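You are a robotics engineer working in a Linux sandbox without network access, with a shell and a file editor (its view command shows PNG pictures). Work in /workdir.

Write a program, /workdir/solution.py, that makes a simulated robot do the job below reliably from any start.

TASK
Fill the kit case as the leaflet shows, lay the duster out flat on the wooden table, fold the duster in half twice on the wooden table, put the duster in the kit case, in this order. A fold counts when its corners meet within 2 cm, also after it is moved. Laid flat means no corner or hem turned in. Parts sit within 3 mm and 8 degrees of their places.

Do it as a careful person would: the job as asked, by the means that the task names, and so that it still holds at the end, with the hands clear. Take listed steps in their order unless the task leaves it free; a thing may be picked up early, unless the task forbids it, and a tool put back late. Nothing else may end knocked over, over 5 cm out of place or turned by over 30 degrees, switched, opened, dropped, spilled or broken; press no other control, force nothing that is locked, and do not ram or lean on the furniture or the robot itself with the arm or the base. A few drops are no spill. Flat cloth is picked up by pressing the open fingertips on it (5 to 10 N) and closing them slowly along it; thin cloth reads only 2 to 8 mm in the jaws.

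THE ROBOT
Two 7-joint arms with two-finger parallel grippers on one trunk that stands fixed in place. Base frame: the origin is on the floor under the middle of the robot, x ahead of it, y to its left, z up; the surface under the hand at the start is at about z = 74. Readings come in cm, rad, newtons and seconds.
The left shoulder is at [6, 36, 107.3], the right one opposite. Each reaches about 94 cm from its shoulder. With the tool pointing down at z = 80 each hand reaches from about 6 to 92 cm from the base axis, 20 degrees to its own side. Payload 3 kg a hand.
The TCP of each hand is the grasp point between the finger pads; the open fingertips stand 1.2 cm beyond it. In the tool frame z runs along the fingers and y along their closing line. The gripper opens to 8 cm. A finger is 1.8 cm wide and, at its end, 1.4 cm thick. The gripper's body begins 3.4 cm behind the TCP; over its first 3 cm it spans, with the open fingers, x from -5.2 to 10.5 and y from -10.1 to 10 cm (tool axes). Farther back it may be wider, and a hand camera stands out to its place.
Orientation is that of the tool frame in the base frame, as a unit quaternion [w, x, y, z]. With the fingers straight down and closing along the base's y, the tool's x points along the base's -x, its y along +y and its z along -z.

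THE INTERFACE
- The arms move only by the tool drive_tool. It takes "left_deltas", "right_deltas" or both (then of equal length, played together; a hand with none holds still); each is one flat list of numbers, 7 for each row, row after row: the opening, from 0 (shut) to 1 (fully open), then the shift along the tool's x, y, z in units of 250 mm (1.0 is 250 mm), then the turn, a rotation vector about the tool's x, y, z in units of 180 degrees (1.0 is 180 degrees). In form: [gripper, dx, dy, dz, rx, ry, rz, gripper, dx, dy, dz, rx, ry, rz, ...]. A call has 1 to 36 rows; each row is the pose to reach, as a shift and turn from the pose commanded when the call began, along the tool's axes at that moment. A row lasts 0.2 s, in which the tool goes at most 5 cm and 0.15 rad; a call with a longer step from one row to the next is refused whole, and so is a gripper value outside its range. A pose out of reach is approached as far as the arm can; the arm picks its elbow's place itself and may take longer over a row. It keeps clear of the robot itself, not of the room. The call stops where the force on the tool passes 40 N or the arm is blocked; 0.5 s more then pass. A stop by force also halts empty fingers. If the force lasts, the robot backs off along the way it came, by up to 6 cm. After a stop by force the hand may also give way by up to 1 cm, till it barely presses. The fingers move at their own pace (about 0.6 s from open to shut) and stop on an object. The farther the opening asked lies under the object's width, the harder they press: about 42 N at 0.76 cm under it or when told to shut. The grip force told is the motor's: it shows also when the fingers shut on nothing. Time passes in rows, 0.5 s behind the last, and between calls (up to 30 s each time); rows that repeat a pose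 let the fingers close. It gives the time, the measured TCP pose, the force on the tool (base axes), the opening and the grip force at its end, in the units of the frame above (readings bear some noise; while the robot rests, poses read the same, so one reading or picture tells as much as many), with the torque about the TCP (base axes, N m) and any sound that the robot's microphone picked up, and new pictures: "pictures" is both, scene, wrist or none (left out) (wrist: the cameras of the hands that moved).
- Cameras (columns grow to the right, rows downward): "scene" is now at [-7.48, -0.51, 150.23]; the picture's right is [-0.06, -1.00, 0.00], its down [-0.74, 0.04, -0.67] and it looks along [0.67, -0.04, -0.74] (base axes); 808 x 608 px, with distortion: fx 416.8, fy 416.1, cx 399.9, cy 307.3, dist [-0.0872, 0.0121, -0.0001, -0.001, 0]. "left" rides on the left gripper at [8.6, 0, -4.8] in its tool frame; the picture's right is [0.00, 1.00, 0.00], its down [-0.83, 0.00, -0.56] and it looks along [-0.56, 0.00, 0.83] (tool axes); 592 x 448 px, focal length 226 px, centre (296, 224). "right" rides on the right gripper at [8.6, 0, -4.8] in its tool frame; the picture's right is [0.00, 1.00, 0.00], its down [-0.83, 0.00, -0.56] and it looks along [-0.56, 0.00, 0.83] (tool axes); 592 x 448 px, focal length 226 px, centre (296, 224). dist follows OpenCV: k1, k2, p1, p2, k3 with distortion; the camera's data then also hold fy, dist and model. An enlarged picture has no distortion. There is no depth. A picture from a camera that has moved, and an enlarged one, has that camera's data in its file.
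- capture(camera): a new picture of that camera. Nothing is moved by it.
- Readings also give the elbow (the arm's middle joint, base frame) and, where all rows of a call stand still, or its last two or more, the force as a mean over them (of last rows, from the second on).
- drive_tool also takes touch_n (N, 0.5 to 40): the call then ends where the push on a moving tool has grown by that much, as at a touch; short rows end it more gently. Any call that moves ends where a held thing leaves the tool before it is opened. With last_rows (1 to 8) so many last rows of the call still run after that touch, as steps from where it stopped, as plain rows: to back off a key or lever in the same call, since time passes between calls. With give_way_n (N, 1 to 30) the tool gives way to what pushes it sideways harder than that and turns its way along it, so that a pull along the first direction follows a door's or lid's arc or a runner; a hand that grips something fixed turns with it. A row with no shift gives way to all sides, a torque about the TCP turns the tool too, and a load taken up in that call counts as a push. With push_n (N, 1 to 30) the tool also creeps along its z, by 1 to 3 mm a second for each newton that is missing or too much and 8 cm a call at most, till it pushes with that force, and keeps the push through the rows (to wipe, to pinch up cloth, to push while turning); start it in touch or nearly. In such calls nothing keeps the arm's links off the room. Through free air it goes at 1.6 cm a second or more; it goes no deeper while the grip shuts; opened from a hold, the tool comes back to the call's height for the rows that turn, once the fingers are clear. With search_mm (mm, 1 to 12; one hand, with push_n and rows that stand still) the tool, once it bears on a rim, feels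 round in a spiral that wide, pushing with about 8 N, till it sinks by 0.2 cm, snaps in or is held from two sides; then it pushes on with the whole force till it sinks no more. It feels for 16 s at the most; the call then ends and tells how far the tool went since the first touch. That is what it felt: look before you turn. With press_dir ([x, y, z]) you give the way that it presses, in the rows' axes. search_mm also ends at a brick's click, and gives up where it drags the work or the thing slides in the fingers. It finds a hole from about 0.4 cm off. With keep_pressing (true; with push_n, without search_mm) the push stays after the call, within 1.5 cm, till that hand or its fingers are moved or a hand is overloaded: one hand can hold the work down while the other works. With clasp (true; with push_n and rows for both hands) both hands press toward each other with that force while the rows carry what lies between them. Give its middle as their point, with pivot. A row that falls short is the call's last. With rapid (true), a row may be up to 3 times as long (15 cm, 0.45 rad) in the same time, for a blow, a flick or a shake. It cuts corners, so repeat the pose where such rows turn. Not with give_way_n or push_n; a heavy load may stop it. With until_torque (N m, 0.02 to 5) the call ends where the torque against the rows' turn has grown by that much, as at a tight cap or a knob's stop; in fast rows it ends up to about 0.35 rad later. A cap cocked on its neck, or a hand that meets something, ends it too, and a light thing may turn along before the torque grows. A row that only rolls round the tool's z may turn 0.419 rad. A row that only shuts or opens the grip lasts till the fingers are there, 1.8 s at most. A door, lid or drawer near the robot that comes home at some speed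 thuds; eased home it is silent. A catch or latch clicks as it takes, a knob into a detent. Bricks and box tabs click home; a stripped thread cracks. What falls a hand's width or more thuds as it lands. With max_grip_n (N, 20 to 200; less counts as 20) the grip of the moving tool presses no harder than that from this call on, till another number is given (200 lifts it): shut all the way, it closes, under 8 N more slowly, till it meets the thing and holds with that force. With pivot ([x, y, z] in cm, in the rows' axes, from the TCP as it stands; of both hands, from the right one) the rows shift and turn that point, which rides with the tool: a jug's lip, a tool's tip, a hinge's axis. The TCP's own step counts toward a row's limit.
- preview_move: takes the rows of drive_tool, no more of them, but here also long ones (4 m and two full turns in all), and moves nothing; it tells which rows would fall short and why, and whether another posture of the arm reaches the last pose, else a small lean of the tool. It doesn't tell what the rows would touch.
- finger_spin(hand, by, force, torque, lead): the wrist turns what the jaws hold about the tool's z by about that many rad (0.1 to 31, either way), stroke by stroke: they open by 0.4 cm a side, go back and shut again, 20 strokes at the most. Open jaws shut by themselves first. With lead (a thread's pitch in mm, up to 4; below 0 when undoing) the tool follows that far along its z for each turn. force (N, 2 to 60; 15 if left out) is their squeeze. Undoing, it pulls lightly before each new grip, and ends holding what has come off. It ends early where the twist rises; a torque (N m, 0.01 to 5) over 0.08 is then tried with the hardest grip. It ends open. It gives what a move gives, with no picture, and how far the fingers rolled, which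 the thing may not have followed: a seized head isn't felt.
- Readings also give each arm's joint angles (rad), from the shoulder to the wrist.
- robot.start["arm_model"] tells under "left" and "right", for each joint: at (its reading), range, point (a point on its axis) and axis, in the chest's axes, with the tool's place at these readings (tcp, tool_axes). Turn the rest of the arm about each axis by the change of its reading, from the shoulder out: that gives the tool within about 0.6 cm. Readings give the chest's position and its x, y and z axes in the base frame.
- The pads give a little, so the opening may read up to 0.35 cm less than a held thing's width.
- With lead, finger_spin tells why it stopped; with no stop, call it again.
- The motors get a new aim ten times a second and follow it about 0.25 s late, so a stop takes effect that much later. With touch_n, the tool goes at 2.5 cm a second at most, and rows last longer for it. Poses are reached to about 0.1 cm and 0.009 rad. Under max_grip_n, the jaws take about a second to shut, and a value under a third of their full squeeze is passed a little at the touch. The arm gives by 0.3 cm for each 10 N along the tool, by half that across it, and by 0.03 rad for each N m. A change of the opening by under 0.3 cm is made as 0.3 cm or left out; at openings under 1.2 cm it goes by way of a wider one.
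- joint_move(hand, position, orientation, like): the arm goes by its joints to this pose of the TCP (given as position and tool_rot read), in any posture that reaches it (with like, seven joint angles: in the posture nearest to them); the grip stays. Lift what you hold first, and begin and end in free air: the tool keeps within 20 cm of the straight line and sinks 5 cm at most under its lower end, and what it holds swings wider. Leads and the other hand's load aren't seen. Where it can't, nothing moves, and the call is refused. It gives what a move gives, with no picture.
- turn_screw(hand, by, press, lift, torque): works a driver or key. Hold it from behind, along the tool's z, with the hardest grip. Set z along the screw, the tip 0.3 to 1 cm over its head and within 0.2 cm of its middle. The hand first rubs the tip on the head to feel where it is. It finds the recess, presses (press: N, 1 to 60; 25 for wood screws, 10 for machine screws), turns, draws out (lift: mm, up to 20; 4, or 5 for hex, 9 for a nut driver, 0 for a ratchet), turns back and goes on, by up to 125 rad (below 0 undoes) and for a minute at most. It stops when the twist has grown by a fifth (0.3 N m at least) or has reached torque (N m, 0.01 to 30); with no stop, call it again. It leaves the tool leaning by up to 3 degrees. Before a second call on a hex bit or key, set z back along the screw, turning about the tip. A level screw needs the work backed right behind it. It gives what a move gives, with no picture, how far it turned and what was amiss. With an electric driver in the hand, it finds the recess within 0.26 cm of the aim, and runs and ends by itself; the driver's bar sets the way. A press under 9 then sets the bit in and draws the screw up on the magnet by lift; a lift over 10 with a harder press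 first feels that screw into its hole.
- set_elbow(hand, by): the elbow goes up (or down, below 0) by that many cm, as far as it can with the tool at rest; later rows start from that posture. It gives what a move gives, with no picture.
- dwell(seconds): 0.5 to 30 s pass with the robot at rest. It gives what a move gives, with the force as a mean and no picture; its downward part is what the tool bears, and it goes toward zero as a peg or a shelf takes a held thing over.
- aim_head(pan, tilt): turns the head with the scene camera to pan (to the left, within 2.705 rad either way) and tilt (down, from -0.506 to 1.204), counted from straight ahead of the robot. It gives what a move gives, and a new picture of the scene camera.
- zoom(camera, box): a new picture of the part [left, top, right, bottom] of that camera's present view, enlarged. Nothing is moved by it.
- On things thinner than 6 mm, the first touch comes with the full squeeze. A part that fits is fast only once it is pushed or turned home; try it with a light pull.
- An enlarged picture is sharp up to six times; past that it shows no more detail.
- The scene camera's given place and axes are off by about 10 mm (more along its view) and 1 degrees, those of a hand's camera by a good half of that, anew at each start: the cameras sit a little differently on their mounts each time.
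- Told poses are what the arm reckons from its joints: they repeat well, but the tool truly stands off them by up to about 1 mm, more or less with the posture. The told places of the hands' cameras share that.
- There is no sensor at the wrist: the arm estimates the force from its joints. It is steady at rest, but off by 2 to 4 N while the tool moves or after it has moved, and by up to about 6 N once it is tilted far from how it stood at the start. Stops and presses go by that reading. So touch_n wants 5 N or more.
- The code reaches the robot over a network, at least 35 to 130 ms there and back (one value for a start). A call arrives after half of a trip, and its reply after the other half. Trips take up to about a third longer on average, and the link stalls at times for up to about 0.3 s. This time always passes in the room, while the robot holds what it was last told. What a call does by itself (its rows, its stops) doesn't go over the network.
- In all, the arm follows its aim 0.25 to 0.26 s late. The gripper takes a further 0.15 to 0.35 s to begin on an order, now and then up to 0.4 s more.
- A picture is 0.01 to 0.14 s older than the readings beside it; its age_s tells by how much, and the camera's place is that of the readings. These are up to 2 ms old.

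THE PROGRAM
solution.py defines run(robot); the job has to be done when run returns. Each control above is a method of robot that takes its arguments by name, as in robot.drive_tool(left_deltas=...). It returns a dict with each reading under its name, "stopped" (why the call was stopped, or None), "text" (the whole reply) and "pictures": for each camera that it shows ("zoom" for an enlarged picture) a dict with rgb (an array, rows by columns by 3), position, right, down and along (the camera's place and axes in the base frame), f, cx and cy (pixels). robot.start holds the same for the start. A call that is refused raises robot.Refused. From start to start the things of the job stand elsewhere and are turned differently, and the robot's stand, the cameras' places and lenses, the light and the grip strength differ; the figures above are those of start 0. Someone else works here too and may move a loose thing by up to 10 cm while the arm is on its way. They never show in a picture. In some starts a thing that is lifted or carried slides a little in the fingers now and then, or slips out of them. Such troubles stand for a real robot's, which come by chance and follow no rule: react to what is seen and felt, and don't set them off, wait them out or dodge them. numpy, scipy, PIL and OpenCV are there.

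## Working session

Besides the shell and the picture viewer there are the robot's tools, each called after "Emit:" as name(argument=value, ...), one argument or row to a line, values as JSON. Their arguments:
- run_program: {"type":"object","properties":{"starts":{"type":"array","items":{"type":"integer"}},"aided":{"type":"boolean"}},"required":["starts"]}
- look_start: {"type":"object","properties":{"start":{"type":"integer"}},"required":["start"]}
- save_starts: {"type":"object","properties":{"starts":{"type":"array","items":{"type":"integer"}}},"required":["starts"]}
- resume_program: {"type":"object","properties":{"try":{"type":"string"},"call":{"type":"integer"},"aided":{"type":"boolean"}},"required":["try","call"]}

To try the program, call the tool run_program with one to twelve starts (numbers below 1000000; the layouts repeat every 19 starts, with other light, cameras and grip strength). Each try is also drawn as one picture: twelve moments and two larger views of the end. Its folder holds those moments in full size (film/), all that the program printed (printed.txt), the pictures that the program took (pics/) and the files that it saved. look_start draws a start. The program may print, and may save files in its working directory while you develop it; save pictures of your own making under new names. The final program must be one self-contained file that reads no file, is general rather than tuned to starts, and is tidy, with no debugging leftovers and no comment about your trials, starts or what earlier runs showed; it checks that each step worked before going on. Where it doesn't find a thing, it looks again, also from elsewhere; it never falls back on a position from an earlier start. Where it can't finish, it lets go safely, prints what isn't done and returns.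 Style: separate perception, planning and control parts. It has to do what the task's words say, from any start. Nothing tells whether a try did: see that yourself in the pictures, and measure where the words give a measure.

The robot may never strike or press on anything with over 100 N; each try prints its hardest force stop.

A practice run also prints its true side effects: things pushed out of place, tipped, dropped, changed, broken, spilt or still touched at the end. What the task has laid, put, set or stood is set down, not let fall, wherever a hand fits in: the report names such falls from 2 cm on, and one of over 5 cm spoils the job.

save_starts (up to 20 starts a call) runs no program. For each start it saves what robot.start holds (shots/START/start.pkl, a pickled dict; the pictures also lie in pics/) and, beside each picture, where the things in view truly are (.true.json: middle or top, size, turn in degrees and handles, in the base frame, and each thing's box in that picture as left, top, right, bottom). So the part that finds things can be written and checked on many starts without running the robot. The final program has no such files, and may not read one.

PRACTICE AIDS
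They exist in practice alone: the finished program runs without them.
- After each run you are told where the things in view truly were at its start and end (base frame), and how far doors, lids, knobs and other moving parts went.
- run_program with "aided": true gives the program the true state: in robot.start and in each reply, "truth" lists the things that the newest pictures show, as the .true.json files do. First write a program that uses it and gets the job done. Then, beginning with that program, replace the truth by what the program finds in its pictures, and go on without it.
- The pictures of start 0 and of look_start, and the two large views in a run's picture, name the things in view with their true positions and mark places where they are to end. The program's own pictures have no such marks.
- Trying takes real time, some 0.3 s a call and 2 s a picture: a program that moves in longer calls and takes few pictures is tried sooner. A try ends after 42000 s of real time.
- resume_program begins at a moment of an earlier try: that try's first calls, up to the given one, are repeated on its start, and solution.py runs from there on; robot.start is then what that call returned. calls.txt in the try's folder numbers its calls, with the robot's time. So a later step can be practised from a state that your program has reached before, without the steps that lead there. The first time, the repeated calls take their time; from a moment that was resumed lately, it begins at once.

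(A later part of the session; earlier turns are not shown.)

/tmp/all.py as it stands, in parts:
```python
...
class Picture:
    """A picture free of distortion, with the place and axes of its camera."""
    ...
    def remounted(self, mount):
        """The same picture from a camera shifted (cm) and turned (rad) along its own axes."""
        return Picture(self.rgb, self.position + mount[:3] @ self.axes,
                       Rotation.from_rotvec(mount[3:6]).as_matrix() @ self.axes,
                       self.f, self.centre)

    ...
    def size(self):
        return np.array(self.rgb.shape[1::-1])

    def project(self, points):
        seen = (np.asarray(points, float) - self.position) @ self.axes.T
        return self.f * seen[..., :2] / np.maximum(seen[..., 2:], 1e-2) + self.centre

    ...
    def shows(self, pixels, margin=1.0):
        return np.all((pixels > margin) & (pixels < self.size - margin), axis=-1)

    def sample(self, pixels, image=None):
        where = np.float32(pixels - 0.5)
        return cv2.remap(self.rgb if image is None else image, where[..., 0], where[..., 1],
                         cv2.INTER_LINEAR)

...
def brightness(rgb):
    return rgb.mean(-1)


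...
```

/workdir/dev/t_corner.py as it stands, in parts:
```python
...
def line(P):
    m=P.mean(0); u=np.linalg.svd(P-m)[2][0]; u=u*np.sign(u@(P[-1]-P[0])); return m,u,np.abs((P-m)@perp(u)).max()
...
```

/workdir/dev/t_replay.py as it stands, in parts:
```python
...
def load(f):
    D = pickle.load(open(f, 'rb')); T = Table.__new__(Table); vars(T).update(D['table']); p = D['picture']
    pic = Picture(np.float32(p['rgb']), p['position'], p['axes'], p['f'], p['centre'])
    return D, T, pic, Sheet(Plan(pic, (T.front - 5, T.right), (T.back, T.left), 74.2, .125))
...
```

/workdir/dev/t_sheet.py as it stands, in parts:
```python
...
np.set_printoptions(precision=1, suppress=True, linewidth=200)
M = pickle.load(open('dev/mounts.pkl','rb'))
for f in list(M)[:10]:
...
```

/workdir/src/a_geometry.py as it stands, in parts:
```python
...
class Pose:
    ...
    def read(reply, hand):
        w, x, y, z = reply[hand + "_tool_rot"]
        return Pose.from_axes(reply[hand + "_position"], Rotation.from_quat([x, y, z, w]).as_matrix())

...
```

```bash
cd /workdir && cat src/m_place.py src/p_duster.py dev/work.py dev/d1.py dev/spy.py dev/build.sh
```

```text
class Workplace:
    """The robot at its table: surveys it, and takes the hands about it."""
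    LOOKOUTS = ((40, -34), (52, -18), (50, -48))
    RACK_VIEWS = {"right": ((-4, 2, 94, 0, 10), (-6, -2, 100, 70, 10), (-6, 3, 100, -80, 10)),
                  "left": ((-12, 20, 104, -30, 0), (-8, 24, 108, -90, 0), (-6, 24, 104, -140, 0))}

    def __init__(self, robot):
        self.arms, self.eyes = Arms(robot), Eyes(robot)
        self.case = self.table = None

    # ---- getting about

    def park(self, hand):
        """A pose in which a hand is out of the other's way and view."""
        if hand == "left":
            return Pose((34, 42, 112))
        return Pose((28, -42 if self.case is None else self.case.middle[1] - 13, 114))

    def make_room_for(self, hand):
        other = HANDS[1 - HANDS.index(hand)]
        if not self.arms.is_at({other: self.park(other)}):
            self.go({other: self.park(other)})

    def go(self, goal, onward=(), opening=None):
        """Takes hands to a step by a free way: directly, from above, or from their parking places."""
        arms = self.arms
        over = {hand: leaned_into_reach(hand, pose.raised_to(max(pose.position[2], 104)))
                for hand, pose in goal.items()}
        arms.rise(goal, min(88, *(pose.position[2] for pose in goal.values())))
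        if arms.travel(goal, onward, opening):
            return True
        for retreat in (False, True):
            arms.rise(goal, 104)
            for hand in goal if retreat else ():
                arms.travel({hand: self.park(hand)})
                arms.untangle(hand, self.park(hand))
            if arms.travel(over, [goal, *onward], opening) and arms.move(goal):
                return True
        return False

    def approach(self, step, opening, height=84):
        """Takes open hands down on a step from above."""
        above, near = ({hand: pose.raised_to(z(pose)) for hand, pose in step.items()}
                       for z in (lambda pose: height, lambda pose: pose.position[2] + 2.5))
        return (self.go(above, [step], opening) and self.arms.move(near, pace=3.0)
                and self.arms.move(step, pace=1.3))

    # ---- surveying

    def find_case(self):
        for x, y in self.LOOKOUTS:
            self.go({"left": self.park("left"), "right": Pose((x, y, 114))})
            case, match = match_rack(self.eyes.look("right"), (x - 5, y - 41), (x + 60, y + 34),
                                     0.25, range(-30, 31, 5))
            if match > 0.7:
                return case
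        raise Unfinished("the kit case can't be found")

    def overview(self):
        """Pictures of the whole table from both hands."""
        x, y = self.case.middle
        self.go({"left": Pose((x - 3, y + 45, 116), 0, 5),
                 "right": pulled_into_reach("right", Pose((x, y + 3, 112), 0, 10))})
        return {hand: self.eyes.look(hand) for hand in HANDS}

    def rack_views(self, hand):
        """Traced pictures of the empty rack from several sides."""
        views = []
        self.make_room_for(hand)
        for x, y, z, yaw, pitch in self.RACK_VIEWS[hand]:
            pose = Pose(self.case.place([ROW_X + x, y], z), yaw, pitch)
            self.arms.move({hand: pulled_into_reach(hand, pose)})
            views.append(self.rack_view(hand, self.eyes.look(hand)))
        return views

    def rack_view(self, hand, picture):
        picture = self.eyes.enlarge(hand, picture, self.case.rack_corners(), 2.0)
        return picture, trace_rack(picture, self.case)

    def survey(self):
        """Finds the case and the table, and how the cameras sit on the hands."""
        for _ in range(3):
            self.eyes.mount = {hand: np.zeros(6) for hand in HANDS}
            self.case = self.find_case()
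            overview = self.overview()
            views = {"right": [self.rack_view("right", overview["right"])] + self.rack_views("right"),
                     "left": self.rack_views("left")}
            views = {hand: [view for view in views[hand] if view[1]] for hand in HANDS}
            if len(views["right"]) < 3 or len(views["left"]) < 2:
                continue
            right, self.case, misfit = calibrate(views["right"], self.case)
            left, _, other_misfit = calibrate(views["left"], self.case, fixed=True)
            self.eyes.mount = {"left": left, "right": right}
            self.table = Table([overview[hand].remounted(self.eyes.mount[hand]) for hand in HANDS])
            if self.table.found and max(misfit, other_misfit) < 0.04:
                self.arms.obstacles = fixtures(self.table) + case_solids(self.case)
                return
        raise Unfinished("the table and the case can't be measured")


class DusterWork:
    """Lays the duster flat, folds it twice and puts it in the case."""
    HOLDING = 0.08                   # the least opening that shows cloth between the pads

    def __init__(self, place):
        self.place, self.arms, self.eyes, self.table = place, place.arms, place.eyes, place.table
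        self.planner = DusterPlanner(place.table, place.case)
        self.arms.obstacles = self.planner.obstacles
        self.seen_at = self.table.left - 26
        self.trailing = 0.0          # 1 if the far hem trailed when the duster was last laid, -1 if the near

    # ---- looking

    def sheet_in(self, picture, z=TABLE_Z + 0.2, threshold=0.2):
        table = self.table
        return Sheet(Plan(picture, (table.front - 5, table.right), (table.back, table.left), z, 0.125), threshold)

    def look(self):
        """The duster's outline, seen by the left hand from right above it."""
        table, elsewhere = self.table, [self.planner.lane - 15, self.planner.lane + 30]
        for _ in range(6):
            view = pulled_into_reach("left", Pose((table.front + 15, self.seen_at, 116), 0, 20))
            aside = Pose((table.front + 4, np.clip(view.position[1] - 42, table.right + 20, -25), 110))
            if not self.place.go({"left": view, "right": aside}, opening=FULL_OPENING):
                continue
            picture = self.eyes.look("left")
            sheet = self.sheet_in(picture)
            if not sheet.found:
                self.seen_at = elsewhere.pop() if elsewhere else self.seen_at
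            elif abs(sheet.middle[1] - self.seen_at) > 12:
                self.seen_at = sheet.middle[1]
            else:
                outline = np.c_[sheet.outline, np.full(len(sheet.outline), TABLE_Z)]
                closer = self.sheet_in(self.eyes.enlarge("left", picture, outline, 2.0))
                return closer if closer.found else sheet
        raise Unfinished("the duster can't be found")

    # ---- taking and letting go

    def holds(self, hand):
        return self.arms.opening[hand] == 0 and self.arms.width(hand) > self.HOLDING

    def press_shut(self, pinches, more):
        """Presses the open fingertips on the cloth and closes them along it."""
        arms, now = self.arms, self.arms.poses(pinches)
        shares = (1, 1, 1, 1, 0.85, 0.7, 0.55, 0.4, 0.2, 0, 0)
        rows = [{hand: pose.shifted(pose.axes[:, 1] * 0.03 * (k % 2)) for hand, pose in now.items()}
                for k in range(len(shares))]
        openings = [{hand: pinch.opening * share for hand, pinch in pinches.items()} for share in shares]
        down = np.mean([-UP @ pose.axes for pose in now.values()], axis=0)
        push = max(pinch.push for pinch in pinches.values()) + more
        if not arms.send(rows, openings, push_n=push, press_dir=down.tolist(), max_grip_n=30):
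            arms.jaws(pinches, 0.0)

    def sweep_shut(self, hand):
        """Lowers the open fingertips till they touch, and closes them without pressing."""
        self.arms.shift([hand], UP * -1.0, pace=0.12, touch_n=5)
        self.arms.jaws([hand], 0.0, 4, max_grip_n=200)

    def pinch(self, pinches, more=0.0, in_turn=False):
        """Pinches the cloth, with both hands at once or one after the other; False if they can't get there."""
        start = {hand: pose.shifted(UP * 0.55) for hand, pose in poses_of(pinches).items()}
        if in_turn:
            start["right"] = start["right"].shifted(UP)
        if not self.place.approach(start, {hand: pinch.opening for hand, pinch in pinches.items()}):
            self.planner.refused += poses_of(pinches).items()
            return False
        pressed = {hand: pinch for hand, pinch in pinches.items() if pinch.push}
        if in_turn:
            self.press_shut({"left": pressed.pop("left")}, more)
            self.arms.shift(["right"], -UP)
        if pressed:
            self.press_shut(pressed, more)
        for hand in pinches:
            if not pinches[hand].push:
                self.sweep_shut(hand)
        self.arms.shift(pinches, UP * 0.6)
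        return True

    def take(self, pinches, in_turn=False):
        """Pinches up the cloth, once more with a hand that comes up empty; True if all hands hold it."""
        if len(pinches) == 1:
            self.place.make_room_for(*pinches)
        if self.pinch(pinches, 0.0, in_turn):
            empty = {hand: pinch for hand, pinch in pinches.items() if not self.holds(hand)}
            if not empty or (self.pinch(empty, 3.0) and all(self.holds(hand) for hand in pinches)):
                self.planner.refused = []
                return True
        self.release(pinches)
        return False

    def release(self, hands, opening=7.0):
        self.arms.jaws(hands, opening, 3)
        self.arms.rise(hands, 82, pace=2.5)

    def carry(self, steps, pace):
        """Takes the duster through steps; if that fails, lowers it on the table and lets go."""
        arms = self.arms
        if arms.move(*steps, pace=pace) and all(self.holds(hand) for hand in steps[-1]):
            return True
        holding = [hand for hand in HANDS if self.holds(hand)]
        spot = np.array([self.table.front + 12, self.planner.lane + 5])
        if len(holding) == 2:
            pair = Pair(arms.poses())
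            arms.move(*pair.swing(spot, 92, 92), pair.step(spot, PINCH_Z + 1.5), pace=2.5)
        elif holding:
            self.place.make_room_for(*holding)
            arms.rise(holding, 100)
            arms.move(*({hand: leaned_into_reach(hand, Pose(at(spot, z), WRIST_MIDDLE[hand])) for hand in holding}
                        for z in (105, PINCH_Z + 3)), pace=2.5)
        self.release(holding or HANDS)
        self.seen_at = spot[1]
        return False

    # ---- laying flat

    def drag_out(self, sheet, tips):
        """Hangs the duster from the first tip in reach and draws it along the table.

        Returns where that tip ends, if the duster was drawn out in full.
        """
        for hand, tip in itertools.product(HANDS, tips):
            pinches = cheapest(self.planner.pinches(hand, sheet, tip))
            if pinches:
                break
        else:
            raise Unfinished("the duster lies out of reach")
        steps = self.planner.drag(hand)
        if not (self.take({hand: pinches[0]})
                and self.carry([{hand: leaned_into_reach(hand, self.arms.pose(hand).raised_to(92))}, steps[0]], 3.5)
                and self.carry(steps[1:], 2.5)):
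            return None
        head = self.arms.pose(hand).position[:2]
        self.release([hand], 4.0)
        self.seen_at, self.trailing = head[1] - 18, 0.0
        return head if hand == "left" else None

    def spread(self, plan):
        arms = self.arms
        if self.take(plan.pinches) and self.carry(plan.lift(), 3.5):
            arms.move(plan.stretched(), pace=0.5, touch_n=6)
            if self.carry(plan.lay(Pair(arms.poses()).span - 0.6), 2.0):
                self.release(HANDS)
                self.seen_at, self.trailing = plan.lane, -plan.way

    def hem_plans(self, sheet, most):
        """Plans to lay the duster by a hem; the one that trailed when it was last laid lies best."""
        rated = [(cost + (0.5 - self.trailing) * ((a.place + b.place) / 2 - sheet.middle)[0] / 8, (a, b))
                 for cost, a, b in hems(sheet) if cost < most]
        return filter(None, (self.planner.spread(sheet, a, b, True) for a, b in cheapest(rated)[:4]))

    def lay_flat(self):
        """Draws the duster out and lays it by its hems till it is flat; returns the plan for its first fold."""
        head, best, idle, near = None, 0.0, 0, 0
        for _ in range(30):
            sheet = self.look()
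            near += sheet.area > 1030
            if sheet.area > 1045 and sheet.shortfall() < min(0.75 + 0.15 * near, 1.4):
                plan = self.planner.first_fold(sheet.quadrilateral())
                if plan:
                    return plan
            best, idle = (sheet.area, 0) if sheet.area > min(best + 50, 950) else (best, idle + 1)
            tips, plans = likely_corners(sheet), self.hem_plans(sheet, 9 if head is None else -4)
            if head is not None and tips:
                tip = sheet.tip_near(head)
                tips.sort(key=lambda other: -dist(other.place, tip.place))
                plans = itertools.chain(plans, [self.planner.spread(sheet, tip, kite_flank(sheet, tip), False)])
            elif idle > 1:
                plans = itertools.islice(plans, 1, max(4 - idle, 1))
            plan, head = next(plans, None), None
            if plan:
                self.spread(plan)
            else:
                head = self.drag_out(sheet, tips[:4] + [sheet.tip_at(sheet.outline[:, 0].argmin())])
                best, idle = 0.0, 0
        raise Unfinished("the duster won't lie flat")

    # ---- folding

    def fold(self, plan, in_turn=False):
        """Lays the duster down doubled and pushes its crease over; returns its outline then."""
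        if not (plan and self.take(plan.pinches, in_turn) and self.carry(plan.lift(), 2.2)
                and self.carry(plan.lay(), 1.6)):
            return None
        shares, now = np.linspace(0, 1, 7)[1:], self.arms.poses()
        self.arms.send([{hand: pose.shifted(share * np.array([4.5, 0, 0.1])) for hand, pose in now.items()}
                        for share in shares], [dict.fromkeys(HANDS, share * plan.parting) for share in shares])
        self.arms.shift(HANDS, np.array([1.0, 0, 5]), pace=1.5)
        self.seen_at, self.trailing = plan.centre[1], 0.0
        return self.look()

    def fold_twice(self, plan):
        """The outline of the duster after both folds, or None if one goes wrong."""
        strip = self.fold(plan)
        line = strip and strip.middle_line()
        square = line and self.fold(self.planner.second_fold(*line), in_turn=True)
        return square if square and square.is_quarter() else None

    # ---- putting it away

    def stow(self, square):
        """Lays the folded duster in the tray, and presses down the corners that it was held by."""
        arms, pinch = self.arms, self.planner.stack_pinch(square)
        if not (pinch and self.take({"right": pinch})):
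            return False
        lift, lay = self.planner.stow(pinch)
        if not (self.carry(lift, 2.0) and self.carry(lay, 1.2)):
            return False
        arms.jaws(["right"], 4.5, 3)
        above = Pose(at(arms.pose("right").position, TRAY_Z + 6.5), arms.pose("right").yaw)
        arms.move({"right": above}, pace=2.0)
        arms.jaws(["right"], 0.0)
        arms.move({"right": above.raised_to(TRAY_Z + FINGERTIP + 1.0)}, pace=1.0)
        return arms.move({"right": above}, pace=1.5)

    def run(self):
        for _ in range(4):
            square = self.fold_twice(self.lay_flat())
            if square and self.stow(square):
                return
        raise Unfinished("the duster won't stay folded")
def mismatch():
    c = np.array(TRUTH['duster']['own_corners'])
    return np.array([[dist(a, b) for b in c] for a in c])[np.triu_indices(4, 1)].round(1)
def variant_rng(robot):
    return np.random.default_rng(int(robot.start['pictures']['scene']['rgb'][::37, ::41].astype(int).sum()))
class Logged(DusterWork):
    tag = 'x'
    def sheet_in(s, picture, z=TABLE_Z + 0.2, threshold=0.2):
        s.pictures = getattr(s, 'pictures', [])[-1:] + [picture]
        return super().sheet_in(picture, z, threshold)
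    def look(s):
        sheet = super().look(); t = s.table
        show_sheet(s, sheet, Plan(s.pictures[0], (t.front - 5, t.right), (t.back, t.left), 74.2, .125), s.tag)
        keep(f'look{COUNT[0]:02d}', dict(picture=raw(s.pictures[1]), truth=TRUTH.get('duster'), table=vars(s.table), tag=s.tag, case=(*s.place.case.middle, s.place.case.yaw), mount=s.eyes.mount))
        if s.tag.startswith('fold'): log('FOLDED', s.tag, sheet.sides().round(1), round(sheet.area), TRUTH.get('duster') and mismatch())
        else: log('  hems', [(round(float(c), 1), a.place.round(1).tolist(), b.place.round(1).tolist()) for c, a, b in sorted(hems(sheet), key=lambda h: h[0])[:3]])
        return sheet
    def pinch(s, pinches, more=0.0, in_turn=False):
        mark(s, *[p.pose for p in pinches.values()]); ok = super().pinch(pinches, more, in_turn)
        log('PINCH' if ok else 'NOPINCH', s.tag, more, {h: s.arms.width(h) for h in pinches}, [(p.opening, p.push, p.pose.angles.round().astype(int).tolist()) for p in pinches.values()])
        return ok
    def drag_out(s, *a):
        s.tag = 'drag'; return super().drag_out(*a)
    def spread(s, plan):
        s.tag = 'toward' if plan.way < 0 else 'away'; return super().spread(plan)
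    def fold(s, plan, in_turn=False):
        s.tag = 'fold2' if in_turn else 'fold1'; log('PLAN', s.tag, plan and plan.centre); return super().fold(plan, in_turn)
    def stow(s, square):
        s.tag = 'stow'; return super().stow(square)
    def carry(s, steps, pace):
        ok = super().carry(steps, pace)
        if not ok: log('CARRYFAIL')
        return ok
def tray_look(work, tag):
    case = work.place.case; c = case.place(TRAY_MIDDLE)
    work.place.go({'right': leaned_into_reach('right', Pose((c[0] - 2, c[1], 102), 0, 25))}, opening=8)
    pic = work.eyes.look('right'); pic = work.eyes.enlarge('right', pic, case.place(TRAY_MIDDLE + TRAY_HALF * np.array([[1, 1], [1, -1], [-1, 1], [-1, -1]]), 75), 2)
    keep('tray', dict(picture=raw(pic), truth=TRUTH.get('duster'), case=(*case.middle, case.yaw)))
    plan = Plan(pic, c[:2] - 13, c[:2] + 13, 75, .0625); cv2.imwrite('top_99_tray.jpg', np.uint8(np.clip(plan.rgb[::-1, ::-1, ::-1], 0, 255)))
    if TRUTH.get('duster'): log('FOLDED tray', mismatch(), (np.array(TRUTH['duster']['own_corners']) - at(c, 74)).round(1).tolist(), TRUTH['duster']['top_z'])
class Trial(Logged):
    def run(s):
        for _ in range(2):
            square = s.fold_twice(s.lay_flat())
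            if square and s.stow(square): return tray_look(s, 'tray')
    def lay_flat(s):
        s.flattening = True; plan = super().lay_flat(); s.flattening = False; return plan
    def look(s):
        if s.flattening and s.arms.readings['time'] > 560: raise Unfinished('time')
        return super().look()
def run(robot):
    robot = Spy(robot)
    try:
        place = Workplace(robot); place.survey(); log('SURVEY', robot.time); Trial(place).run(); print('done')
    except Unfinished as e: print('unfinished', e)
    except Exception: log(traceback.format_exc()); print('crashed')


# ---------------------------------------------------------------- development harness
import pickle, os, traceback
LOG = open('log.txt', 'a')
def log(*a):
    print(*a, file=LOG); LOG.flush()
np.set_printoptions(precision=2, suppress=True, linewidth=220)
TRUTH = {}
class Spy:
    def __init__(s, robot):
        s.robot = robot; s.start = robot.start; s.Refused = robot.Refused; s.n = 0; s.time = 0; s.note(robot.start)
    def note(s, rep):
        for t in rep.get('truth') or []:
            TRUTH[t['name'] + ('_top' if 'top' in t else '')] = t
    def __getattr__(s, name):
        def call(**k):
            try: rep = getattr(s.robot, name)(**k)
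            except s.Refused as e: log('   REFUSED', name, str(e)[:200]); raise
            s.n += 1; s.note(rep); s.time = rep.get('time', s.time)
            if name == 'preview_move' and 'fall short' in rep['text']: log('   PREVIEW', rep['text'][:260].replace('\n', ' '))
            if name == 'drive_tool':
                H = [h for h in HANDS if h + '_deltas' in k]
                opt = {a: b for a, b in k.items() if not a.endswith('_deltas') and a != 'pictures'}
                extra = [l for l in rep['text'].split('\n') if 'short' in l or 'heard' in l or 'sound' in l or 'search' in l or 'first touch' in l]
                log(f"   #{s.n} t={rep['time']} r{len(k[H[0] + '_deltas']) // 7}", opt or '', ' | '.join(
                    f"{h[0]} {np.array(rep[h + '_position'])} a={Pose.read(rep, h).angles.round().astype(int)} F={np.array(rep[h + '_ft_force']).round().astype(int)} w={rep[h + '_gripper_width']} e={aside(rep, h)}" for h in H),
                    ('STOP ' + rep['stopped'][8:110]) if rep['stopped'] else '', *[e[:200] for e in extra])
            elif name in ('set_elbow', 'joint_move'): log(f"   #{s.n} t={rep['time']} {name}", k['hand'], aside(rep, k['hand']), rep['stopped'] or '')
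            return rep
        return call
def aside(rep, h):
    n = perp(unit((Pose.read(rep, h).place([0, 0, -20.7]) - SHOULDER[h])[:2])); return round(float((rep[h + '_elbow'] - SHOULDER[h])[:2] @ n))

COUNT = [0]
def show_sheet(work, sheet, plan, tag):
    t = TRUTH.get('duster'); COUNT[0] += 1
    im = np.clip(plan.rgb[..., ::-1], 0, 255).astype(np.uint8)[::-1, ::-1].copy()
    def px(p): return (int(im.shape[1] - 1 - (p[1] - plan.low[1]) / plan.cell), int(im.shape[0] - 1 - (p[0] - plan.low[0]) / plan.cell))
    if sheet.found:
        for tip in sheet.tips: cv2.circle(im, px(tip.place), 4, (0, 255, 0) if tip.crisp else (0, 255, 255), -1)
    if t:
        for k, p in enumerate(t['own_corners']):
            cv2.circle(im, px(p), 4, (0, 0, 255), 1); cv2.putText(im, str(k), px(p), 0, .5, (0, 0, 255), 1)
    c = px((work.table.front + 21, sheet.middle[1] if sheet.found else work.planner.lane)); R = int(26 / plan.cell)
    work.shown = (im, px, c, R, f'top_{COUNT[0]:02d}_{tag}.jpg'); mark(work)
    log('LOOK', COUNT[0], tag, 't', work.arms.readings['time'], 'call', work.arms.robot.n, 'area', round(sheet.area), 'short', sheet.found and round(sheet.shortfall(), 1), t and (t['own_corners'], t['lies_open'], t['top_z']))
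def mark(work, *poses):
    im, px, c, R, name = work.shown
    for p in poses: cv2.line(im, px(p.place([0, -2, 0])), px(p.place([0, 2, 0])), (0, 255, 0), 2)
    cv2.imwrite(name, cv2.getRectSubPix(im, (2 * R, 2 * R), (float(c[0]), float(c[1]))))
def keep(name, thing):
    pickle.dump(thing, open(name + '.pkl', 'wb'))
def raw(p): return dict(rgb=np.clip(p.rgb, 0, 255).astype(np.uint8), position=p.position, axes=p.axes, f=p.f, centre=p.centre)
#!/bin/bash
# build.sh tail.py... : the program's parts plus the harness and an experiment
cd /workdir; cat src/*.py dev/spy.py "$@" > solution.py; python3 -m py_compile solution.py && wc -l solution.py
```

```bash
cd /workdir && cat > dev/t_p0.py <<'EOF'
import pickle, numpy as np, cv2, sys
d = pickle.load(open('runs/007_start%s/data.pkl' % sys.argv[1], 'rb'))
print(list(d.keys()))
for t in (d['truth'] if isinstance(d['truth'], list) else d['truth'].values()): print({k: v for k, v in t.items() if k not in ('box',)})
ims = [d[k]['rgb'][..., ::-1] for k in ('p0', 'p1', 'p2', 'r0')]
cv2.imwrite('v/a.png', np.vstack([np.hstack(ims[:2]), np.hstack(ims[2:])]))
EOF
python3 dev/t_p0.py 0 | cut -c1-400; ls shots/0 shots/0/pics; cat dev/t_layout.py | head -30
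```

```text
['first_left', 'first_right', 'first_scene', 'r0', 'r0_z', 'r1', 'r1_z', 'r2', 'r2_z', 'r3', 'r3_z', 'p0', 'p1', 'p2', 'l0', 'l0_z', 'l1', 'l1_z', 'l2', 'l2_z', 'hand0', 'hand1', 'hand2', 'truth', 'txy']
{'name': 'contact fluid bottle', 'centre': [50.6, -56.9, 78.3], 'size': [3.1, 3.1, 8.6], 'yaw': -3.0, 'tilt': 0, 'foot_top_z': [74.0, 82.6]}
{'name': 'swab tube', 'centre': [69.2, -50.6, 78.3], 'size': [2.4, 2.4, 8.6], 'yaw': 2.0, 'tilt': 0, 'foot_top_z': [74.0, 82.6]}
{'name': 'polish tin', 'centre': [42.2, -56.1, 76.8], 'size': [3.7, 3.7, 5.6], 'yaw': 97.0, 'tilt': 0, 'foot_top_z': [74.0, 79.6]}
{'name': 'dust brush', 'centre': [64.4, -53.1, 77.8], 'size': [1.9, 1.9, 7.6], 'yaw': -86.0, 'tilt': 0, 'foot_top_z': [74.0, 81.6]}
{'name': 'cleaning cartridge', 'centre': [83.7, -44.5, 77.3], 'size': [5.8, 1.7, 6.6], 'yaw': -151.0, 'tilt': 0, 'foot_top_z': [74.0, 80.6]}
{'name': 'duster', 'centre': [63.3, 26.4, 76.1], 'corners': [[51.3, 28.1, 74.8], [65.8, 17.2, 75.7], [71.8, 19.9, 74.3], [66.7, 36.3, 76.2]], 'top_z': 80.1, 'own_corners': [[58.1, 19.7, 74.2], [51.3, 28.1, 74.8], [67.1, 22.5, 79.4], [64.8, 20.5, 74.1]], 'lies_open': 0.21}
{'name': 'wooden table', 'top': [70.0, -6.5, 74.0], 'size': [112.0, 68.0], 'yaw': 90.0}
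{'name': 'kit case', 'top': [50.7, -34.0, 74.4], 'size': [20.6, 20.4], 'yaw': 90.0}
{'name': 'leaflet', 'centre': [87.5, -15.6, 87.3], 'size': [42.0, 19.3, 26.5], 'yaw': -93.0, 'tilt': 0, 'foot_top_z': [74.0, 100.5]}
{'name': 'kit case', 'centre': [55.0, -34.0, 76.0], 'size': [21.6, 30.0, 4.0], 'yaw': -90.0, 'tilt': 0, 'foot_top_z': [74.0, 78.0]}
shots/0:
pics
start.pkl

shots/0/pics:
000_left.json
000_left.png
000_left.true.json
000_right.json
000_right.png
000_right.true.json
000_scene.json
000_scene.png
000_scene.true.json
import pickle, glob
exec(open('src/a_geometry.py').read() + open('src/b_pictures.py').read())
np.set_printoptions(precision=3, suppress=True, linewidth=200)
# layout: holes (x, y, r) x4, slot (x, y, hx, hy), label (x, y, hx, hy)
lay0 = np.array([10.7, 8.1, 1.65, 10.7, 4.05, 1.27, 10.7, -.3, 1.95, 10.7, -4.45, 1.0, 10.7, -8.3, 2.95, .92, 6.9, 0, .65, 4.45])
def model(l):
    P, N = [], []
    a = np.linspace(0, 2 * np.pi, 32, endpoint=False); d = np.c_[np.cos(a), np.sin(a)]
    for k in range(4):
        P.append(l[3 * k:3 * k + 2] + l[3 * k + 2] * d); N.append(d)
    for (x, y, hx, hy), s in ((l[12:16], 1), (l[16:20], -1)):
        t = np.linspace(-.8, .8, 10)
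        for sg in (-1, 1):
            P.append(np.c_[np.full(10, x + sg * hx), y + t * hy]); N.append(np.tile([sg * s, 0], (10, 1)))
            P.append(np.c_[x + t * hx, np.full(10, y + sg * hy)]); N.append(np.tile([0, sg * s], (10, 1)))
    P, N = np.vstack(P), np.vstack(N)
    return np.c_[P, np.zeros(len(P))], np.c_[N, np.zeros(len(P))]
def template(cell):
    X, Y = np.meshgrid(np.arange(6, 14.2, cell), np.arange(-10.2, 10.2, cell), indexing='ij'); T = np.full(X.shape, .5, np.float32)
    for k in range(4): T[np.hypot(X - lay0[3 * k], Y - lay0[3 * k + 1]) < lay0[3 * k + 2]] = .15
    for (x, y, hx, hy), v in ((lay0[12:16], .15), (lay0[16:20], .7)): T[(abs(X - x) < hx) & (abs(Y - y) < hy)] = v
    return T
sets = []
for f in sorted(glob.glob('runs/007*/data.pkl')):
    D = pickle.load(open(f, 'rb')); c = np.array([D['txy'][0] - 15, D['txy'][1] - 27.5, 78])
    for h, names in (('r', ['r0', 'r1', 'r2', 'r3']), ('l', ['l0', 'l1', 'l2'])):
        obs = []
        for n in names:
            pic = Picture.read(D[n + '_z'])
            pl = Plan(pic, c[:2] + [3, -13.2], c[:2] + [17.2, 13.2], 78, .1)
```

View /workdir/v/a.png

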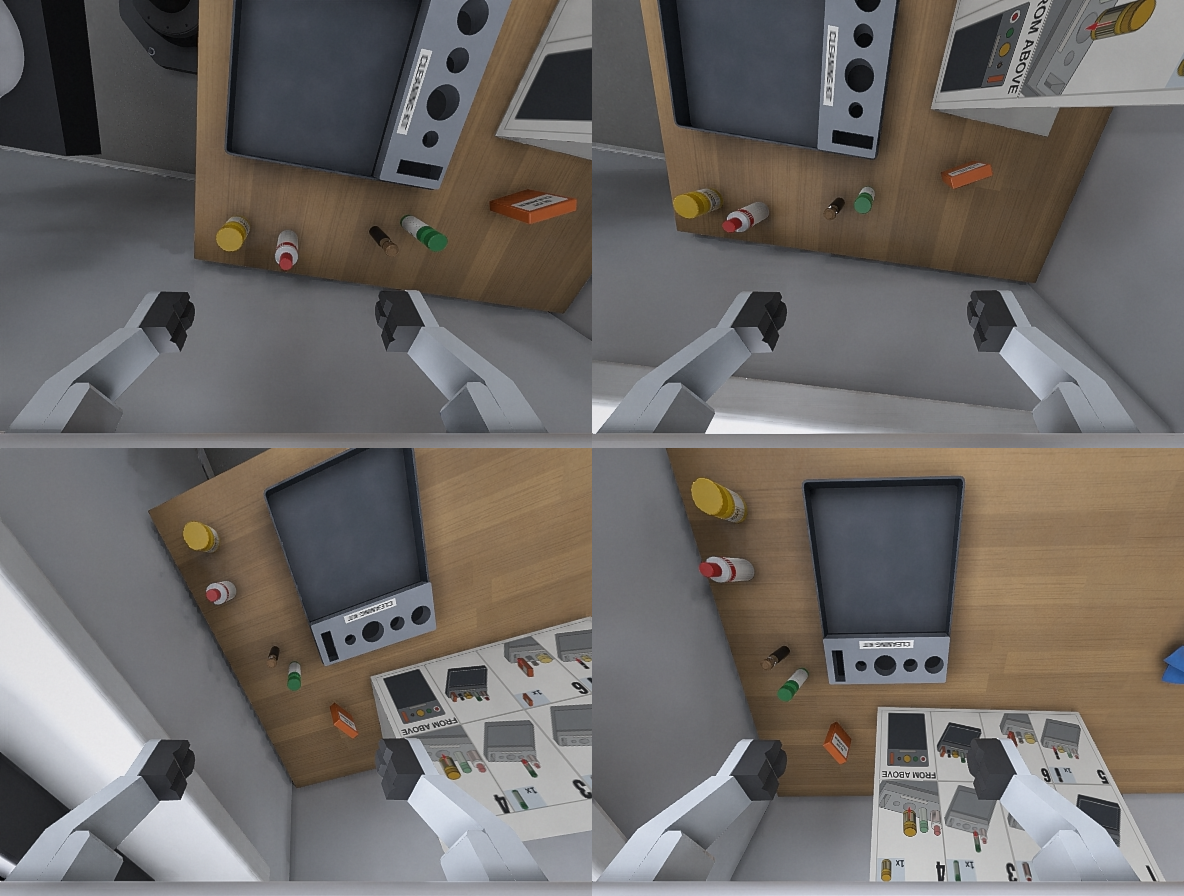

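```bash
cd /workdir && cat > dev/t_p1.py <<'EOF'
import pickle, numpy as np, cv2
L = pickle.load(open('dev/layouts.pkl', 'rb'))
print(L[0].keys())
tiles = []
for i in range(19):
    l = L[i]; t = l.get('wooden table_top') or l.get('wooden table'); tx, ty = t['top'][:2]
    im = np.full((330, 230, 3), 255, np.uint8); S = 4.5
    def px(x, y): return (int((ty - 12 - y) * S), int((tx + 36 - x) * S))
    def rect(c, size, yaw, col, th=1):
        a = np.radians(yaw); u = np.array([np.cos(a), np.sin(a)]); v = np.array([-u[1], u[0]])
        P = np.array([px(*(np.array(c[:2]) + u * size[0] / 2 * p + v * size[1] / 2 * q)) for p, q in ((1, 1), (1, -1), (-1, -1), (-1, 1))])
        cv2.polylines(im, [P], True, col, th)
    rect((tx, ty), (70, 114), 0, (0, 0, 0)); rect((tx - 15, ty - 27.5), (30, 21.6), 0, (100, 100, 100))
    lf = l['leaflet']; rect(lf['centre'], lf['size'], lf['yaw'], (200, 0, 0))
    row = []
    for n, col in (('contact fluid bottle', (0, 0, 255)), ('swab tube', (0, 160, 0)), ('polish tin', (0, 200, 220)), ('dust brush', (0, 0, 0))):
        c = l[n]['centre']; cv2.circle(im, px(*c[:2]), int(l[n]['size'][0] / 2 * S), col, -1); row.append((round(c[0]), round(c[1] - ty + 57, 1)))
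    c = l['cleaning cartridge']; rect(c['centre'], c['size'], c['yaw'], (0, 100, 255), 2)
    print(i, tx, ty, row, (round(c['centre'][0]), round(c['centre'][1] - ty + 57, 1), c['yaw']), lf['yaw'])
    cv2.putText(im, f'{i} tx{tx:.0f}', (5, 320), 0, .5, (0, 0, 0)); tiles.append(im)
tiles += [tiles[0] * 0] * 2
cv2.imwrite('v/a.png', np.vstack([np.hstack(tiles[k:k + 7]) for k in (0, 7, 14)]))
EOF
python3 dev/t_p1.py
```

```text
dict_keys(['contact fluid bottle', 'swab tube', 'polish tin', 'dust brush', 'cleaning cartridge', 'duster', 'wooden table_top', 'kit case_top', 'leaflet', 'kit case'])
0 70.0 -6.5 [(51, 6.6), (69, 12.9), (42, 7.4), (64, 10.4)] (84, 19.0, -151.0) -93.0Traceback (most recent call last):
  File "/workdir/dev/t_p1.py", line 14, in <module>
    lf = l['leaflet']; rect(lf['centre'], lf['size'], lf['yaw'], (200, 0, 0))
         ~^^^^^^^^^^^
KeyError: 'leaflet'
```

View /workdir/v/a.png

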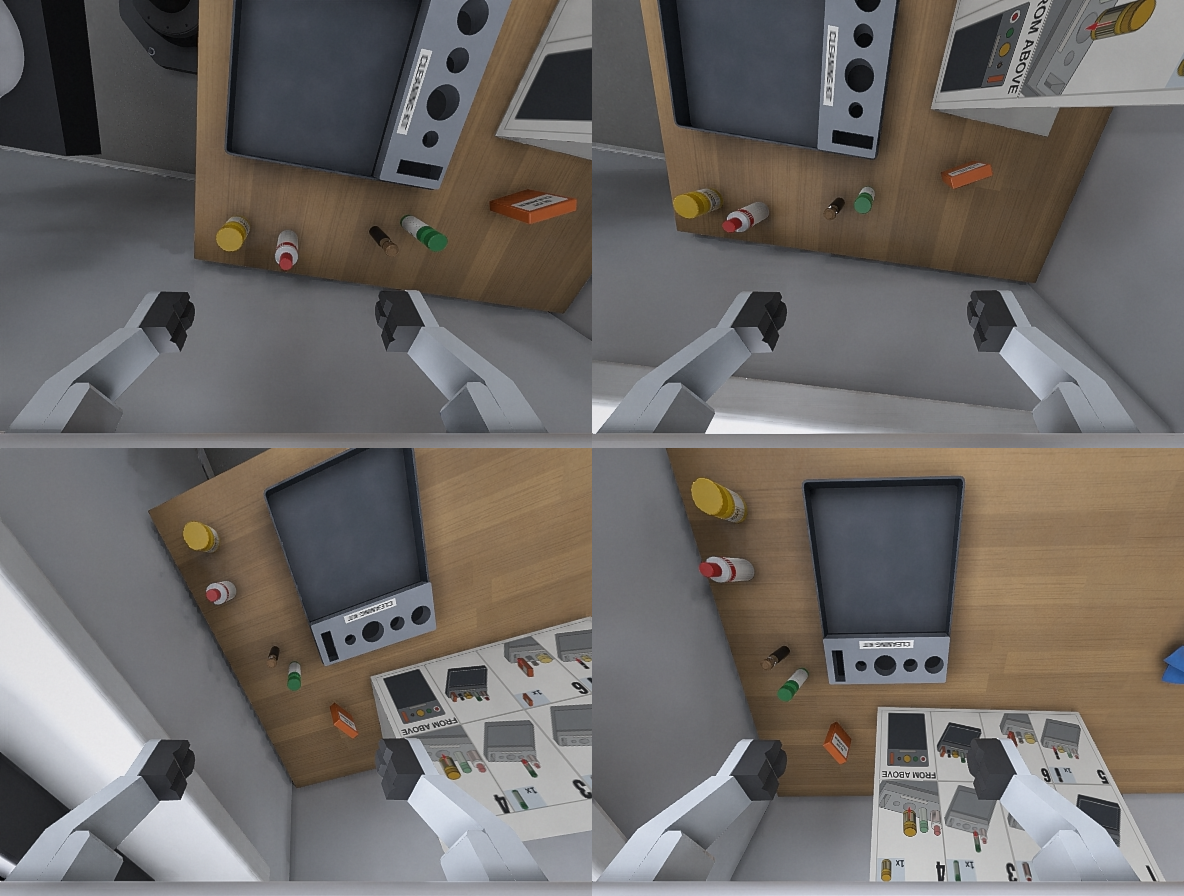

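View /workdir/start0/pics/000_scene.png

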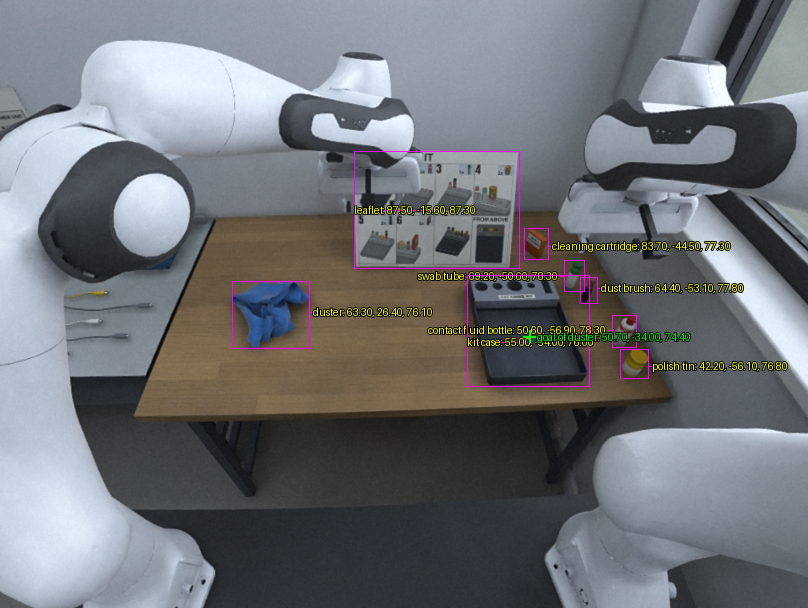

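```bash
cd /workdir && python3 - <<'EOF'
import pickle
L = pickle.load(open('dev/layouts.pkl', 'rb'))
print([i for i in L if 'leaflet' not in L[i]])
EOF
sed -i "s/    lf = l\['leaflet'\]; rect/    lf = l.get('leaflet', dict(centre=(0,0),size=(1,1),yaw=0)); rect/" dev/t_p1.py; python3 dev/t_p1.py; sed -n 1,25p dev/t_folds.py
```

```text
[1, 3, 5, 7, 9, 10, 16, 18]
dict_keys(['contact fluid bottle', 'swab tube', 'polish tin', 'dust brush', 'cleaning cartridge', 'duster', 'wooden table_top', 'kit case_top', 'leaflet', 'kit case'])
0 70.0 -6.5 [(51, 6.6), (69, 12.9), (42, 7.4), (64, 10.4)] (84, 19.0, -151.0) -93.0
1 70.0 -16.5 [(62, 12.3), (52, 5.7), (45, 6.8), (52, 11.3)] (63, 6.8, -12.0) 0
2 65.0 -11.5 [(45, 11.5), (70, 7.6), (77, 16.6), (58, 7.1)] (46, 4.5, -150.0) -84.0
3 75.0 -1.5 [(64, 7.0), (58, 15.0), (92, 26.7), (57, 8.6)] (48, 5.5, 149.0) 0
4 65.0 -11.5 [(46, 7.2), (66, 10.4), (39, 7.1), (46, 13.6)] (74, 8.3, 81.0) -90.0
5 65.0 -21.5 [(43, 3.5), (38, 11.3), (80, 10.9), (49, 9.1)] (69, 7.0, -70.0) 0
6 75.0 -1.5 [(81, 4.6), (53, 5.7), (65, 7.0), (60, 13.6)] (81, 16.5, 61.0) -92.0
7 80.0 -6.5 [(88, 24.6), (84, 14.3), (84, 7.1), (66, 13.4)] (68, 4.6, -150.0) 0
8 65.0 -1.5 [(61, 6.5), (69, 9.4), (75, 23.4), (48, 10.6)] (38, 11.8, -95.0) -85.0
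9 75.0 -6.5 [(84, 4.8), (80, 16.5), (81, 23.3), (71, 15.1)] (54, 8.1, 122.0) 0
10 70.0 -6.5 [(70, 11.0), (63, 14.8), (41, 6.5), (68, 6.2)] (42, 14.1, 80.0) 0
11 70.0 -11.5 [(50, 12.2), (41, 14.8), (63, 5.0), (67, 11.0)] (80, 18.0, -37.0) -82.0
12 65.0 -11.5 [(56, 11.0), (45, 14.3), (76, 23.0), (51, 9.4)] (63, 14.1, 39.0) -87.0
13 65.0 -21.5 [(56, 8.6), (42, 4.5), (66, 8.7), (45, 12.7)] (71, 20.2, -166.0) -88.0
14 75.0 -1.5 [(84, 16.8), (48, 10.7), (66, 5.7), (58, 10.2)] (81, 4.3, 18.0) -95.0
15 60.0 -6.5 [(70, 21.7), (64, 23.9), (52, 6.5), (43, 12.5)] (33, 12.4, -24.0) -80.0
16 75.0 -1.5 [(84, 18.0), (46, 14.9), (54, 11.4), (68, 10.4)] (74, 11.5, 115.0) 0
17 60.0 -16.5 [(74, 14.6), (33, 14.1), (34, 5.3), (49, 15.0)] (65, 12.3, -3.0) -99.0
18 75.0 -1.5 [(50, 5.9), (55, 10.8), (66, 13.0), (72, 6.9)] (43, 7.2, 74.0) 0
import sys, json, glob, time
exec(''.join(open(f).read() for f in sorted(glob.glob('src/*.py'))))
np.set_printoptions(precision=1, suppress=True, linewidth=200)
import pickle
LAY = pickle.load(open('dev/layouts.pkl', 'rb'))
def scene(i):
    things = LAY[i]
    tx, ty, _ = things['wooden table_top']['top']; T = Table.__new__(Table)
    T.front, T.back, T.right, T.left = tx - 35, tx + 35, ty - 57, ty + 57
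    L = things.get('leaflet', dict(centre=[T.front + 50, ty - 8], yaw=-90)); back = heading(L['yaw'] + 90); mid = np.array(L['centre'][:2]) - back * 9.7
    T.leaflet = mid + np.outer([-.5, .5], perp(back)) * 42
    return T, Case(tx - 15, ty - 27.5, 0.0), things
if __name__ == '__main__':
  for i in range(19):
    T, case, _ = scene(i); P = DusterPlanner(T, case); t = time.time()
    c = np.array([T.front + 19.5, P.lane]) + np.array([[1, -1], [1, 1], [-1, 1], [-1, -1]]) * 16.65
    f1 = P.first_fold(c); out = [i, T.front, T.right + 57]
    if f1:
        f2 = P.second_fold(f1.centre + [8.3, 0], f1.centre - [8.3, 0])
        lean = lambda f: [int(np.degrees(np.arcsin(-s[h].axes[0, 2]))) for s in f.lay()[:5:2] for h in ['right']]
        out += [f1.centre - [T.front, P.lane], lean(f1), f2.centre - [T.front, P.lane], lean(f2), round(arms_gap(poses_of(f2.pinches)), 1), round(min(arms_gap(s) for s in f2.lift()), 1)]
        pinch = Pinch(f2.centre + [-6.3, 6.3], -45, 0, 8, 0); lift, lay = P.stow(pinch)
        out += [P.allows({'right': pinch}), [int(s['right'].angles[1]) for s in lift + lay], all(reaches('right', s['right']) for s in lift + lay), round(min(clearance(P.obstacles, s['right'], 4.5) for s in lift + lay), 1)]
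    print(*out, round(time.time() - t, 1))
```

View /workdir/v/a.png

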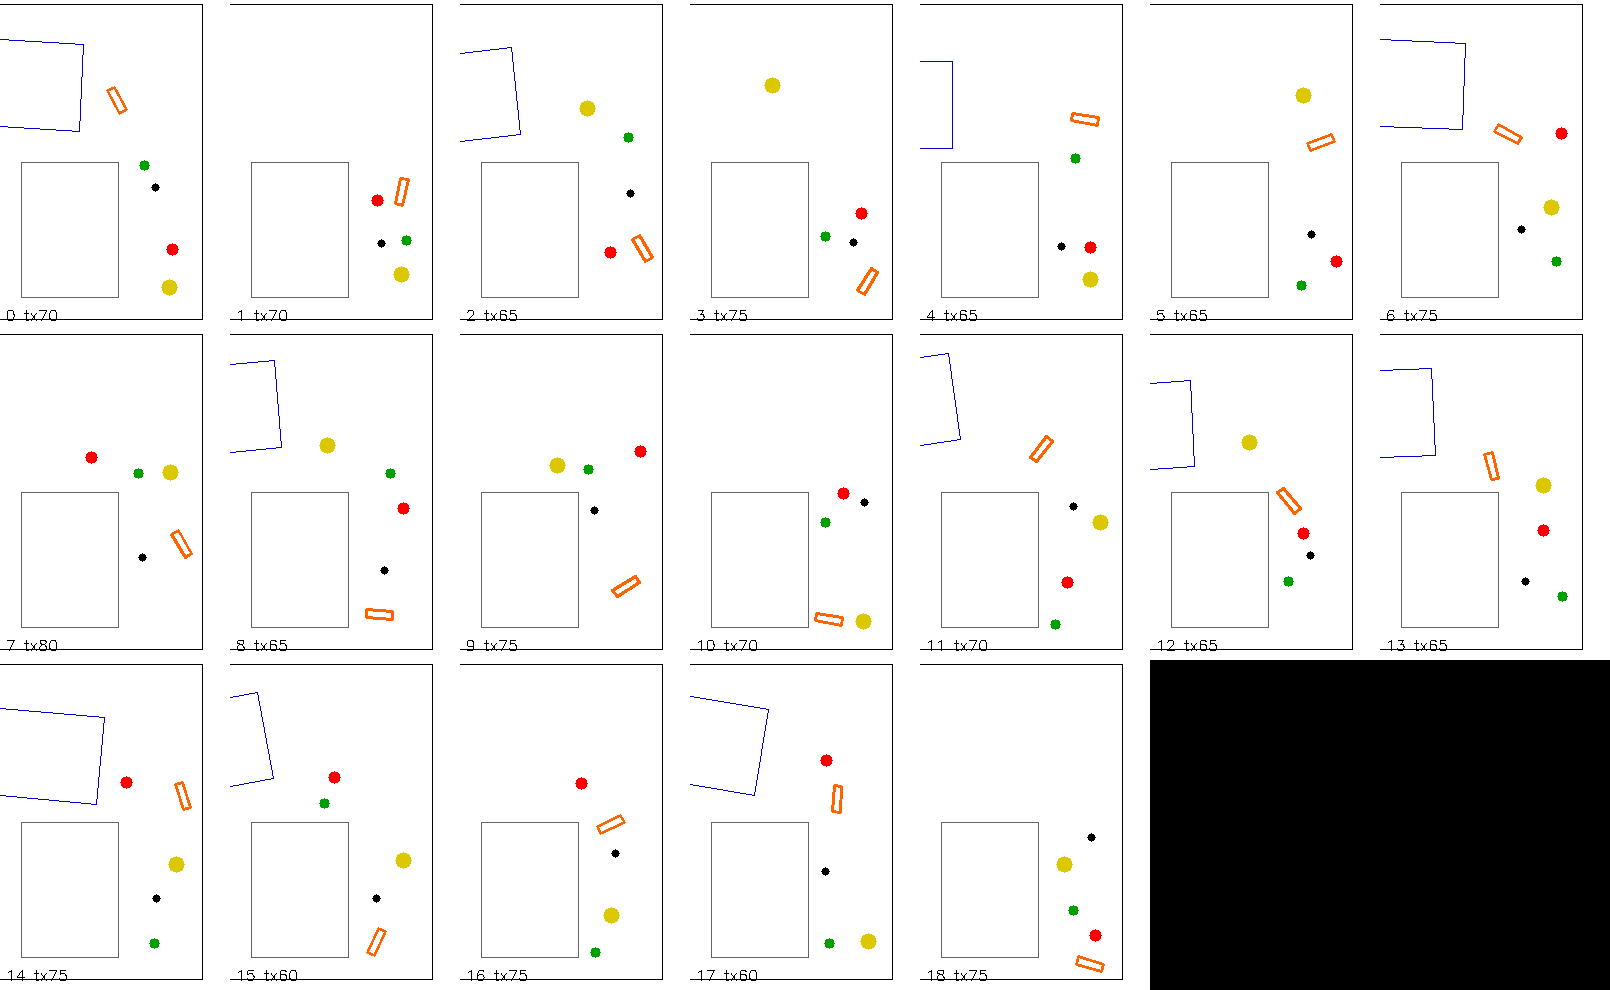

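```bash
cd /workdir && cat > dev/t_wall.py <<'EOF'
import pickle, glob, sys
exec(''.join(open(f).read() for f in sorted(glob.glob('src/*.py'))))
M = pickle.load(open('dev/mounts.pkl', 'rb')); print(list(M.keys())[:4])
i = sys.argv[1]
D = pickle.load(open(f'runs/007_start{i}/data.pkl', 'rb')); tx, ty = D['txy']
S = 16; im = np.zeros((50 * S, 40 * S, 3), np.float32); tiles = []
Y, Z = np.meshgrid(ty - 40 - np.arange(40 * S) / S, 115 - np.arange(50 * S) / S)
edges = np.zeros((50 * S, 40 * S), np.float32)
for n in ('p0', 'p1', 'p2', 'r0', 'r1', 'r2', 'r3', 'l0', 'l1', 'l2', 'first_right', 'first_left'):
    h = 'left' if n[0] == 'l' or n == 'first_left' else 'right'
    key = [k for k in M if str(i) == str(k[0]).split('start')[-1].split('/')[0] and k[1][0] == h[0]] if isinstance(list(M)[0], tuple) else None
    pic = Picture.read(D[n]).remounted(M[key[0]] if key else np.zeros(6))
    acc = []; 
    for x in np.arange(tx - 25, tx + 25, 5):
        px = pic.project(np.stack([np.full_like(Y, x), Y, Z], -1)); g = brightness(pic.sample(px)); ok = pic.shows(px) & (px[..., 1] < 440) & ~((px[..., 1] > 285) & (np.abs(np.abs(px[..., 0] - 296) - 190) < 120))
        acc.append(np.where(ok, g, np.nan))
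    g = np.nanmedian(acc, 0); g = np.nan_to_num(g); tiles.append(g)
    e = np.hypot(*np.gradient(cv2.GaussianBlur(g, (0, 0), 1.5))); edges += np.minimum(e, 3) * (g > 0)
out = cv2.cvtColor(np.uint8(np.clip(edges * 22, 0, 255)), cv2.COLOR_GRAY2BGR)
for y in range(40, 80, 5): cv2.line(out, ((y - 40) * S, 0), ((y - 40) * S, 12), (0, 255, 255)); cv2.putText(out, str(y), ((y - 40) * S, 26), 0, .45, (0, 255, 255))
for z in range(70, 115, 5): cv2.line(out, (0, (115 - z) * S), (12, (115 - z) * S), (0, 255, 255)); cv2.putText(out, str(z), (14, (115 - z) * S), 0, .45, (0, 255, 255))
cv2.line(out, (17 * S, 0), (17 * S, 800), (0, 0, 255))
small = [cv2.cvtColor(cv2.resize(np.uint8(t), (213, 200)), cv2.COLOR_GRAY2BGR) for t in tiles]
cv2.imwrite('v/a.png', np.hstack([out, np.vstack([np.hstack(small[k:k + 3]) for k in (0, 3, 6, 9)])]))
EOF
python3 dev/t_wall.py 0 2>&1 | grep -v -i warn | tail -3
```

```text
  g = np.nanmedian(acc, 0); g = np.nan_to_num(g); tiles.append(g)
['runs/007_start0/data.pkl', 'runs/007_start1/data.pkl', 'runs/007_start15/data.pkl', 'runs/007_start16/data.pkl']
```

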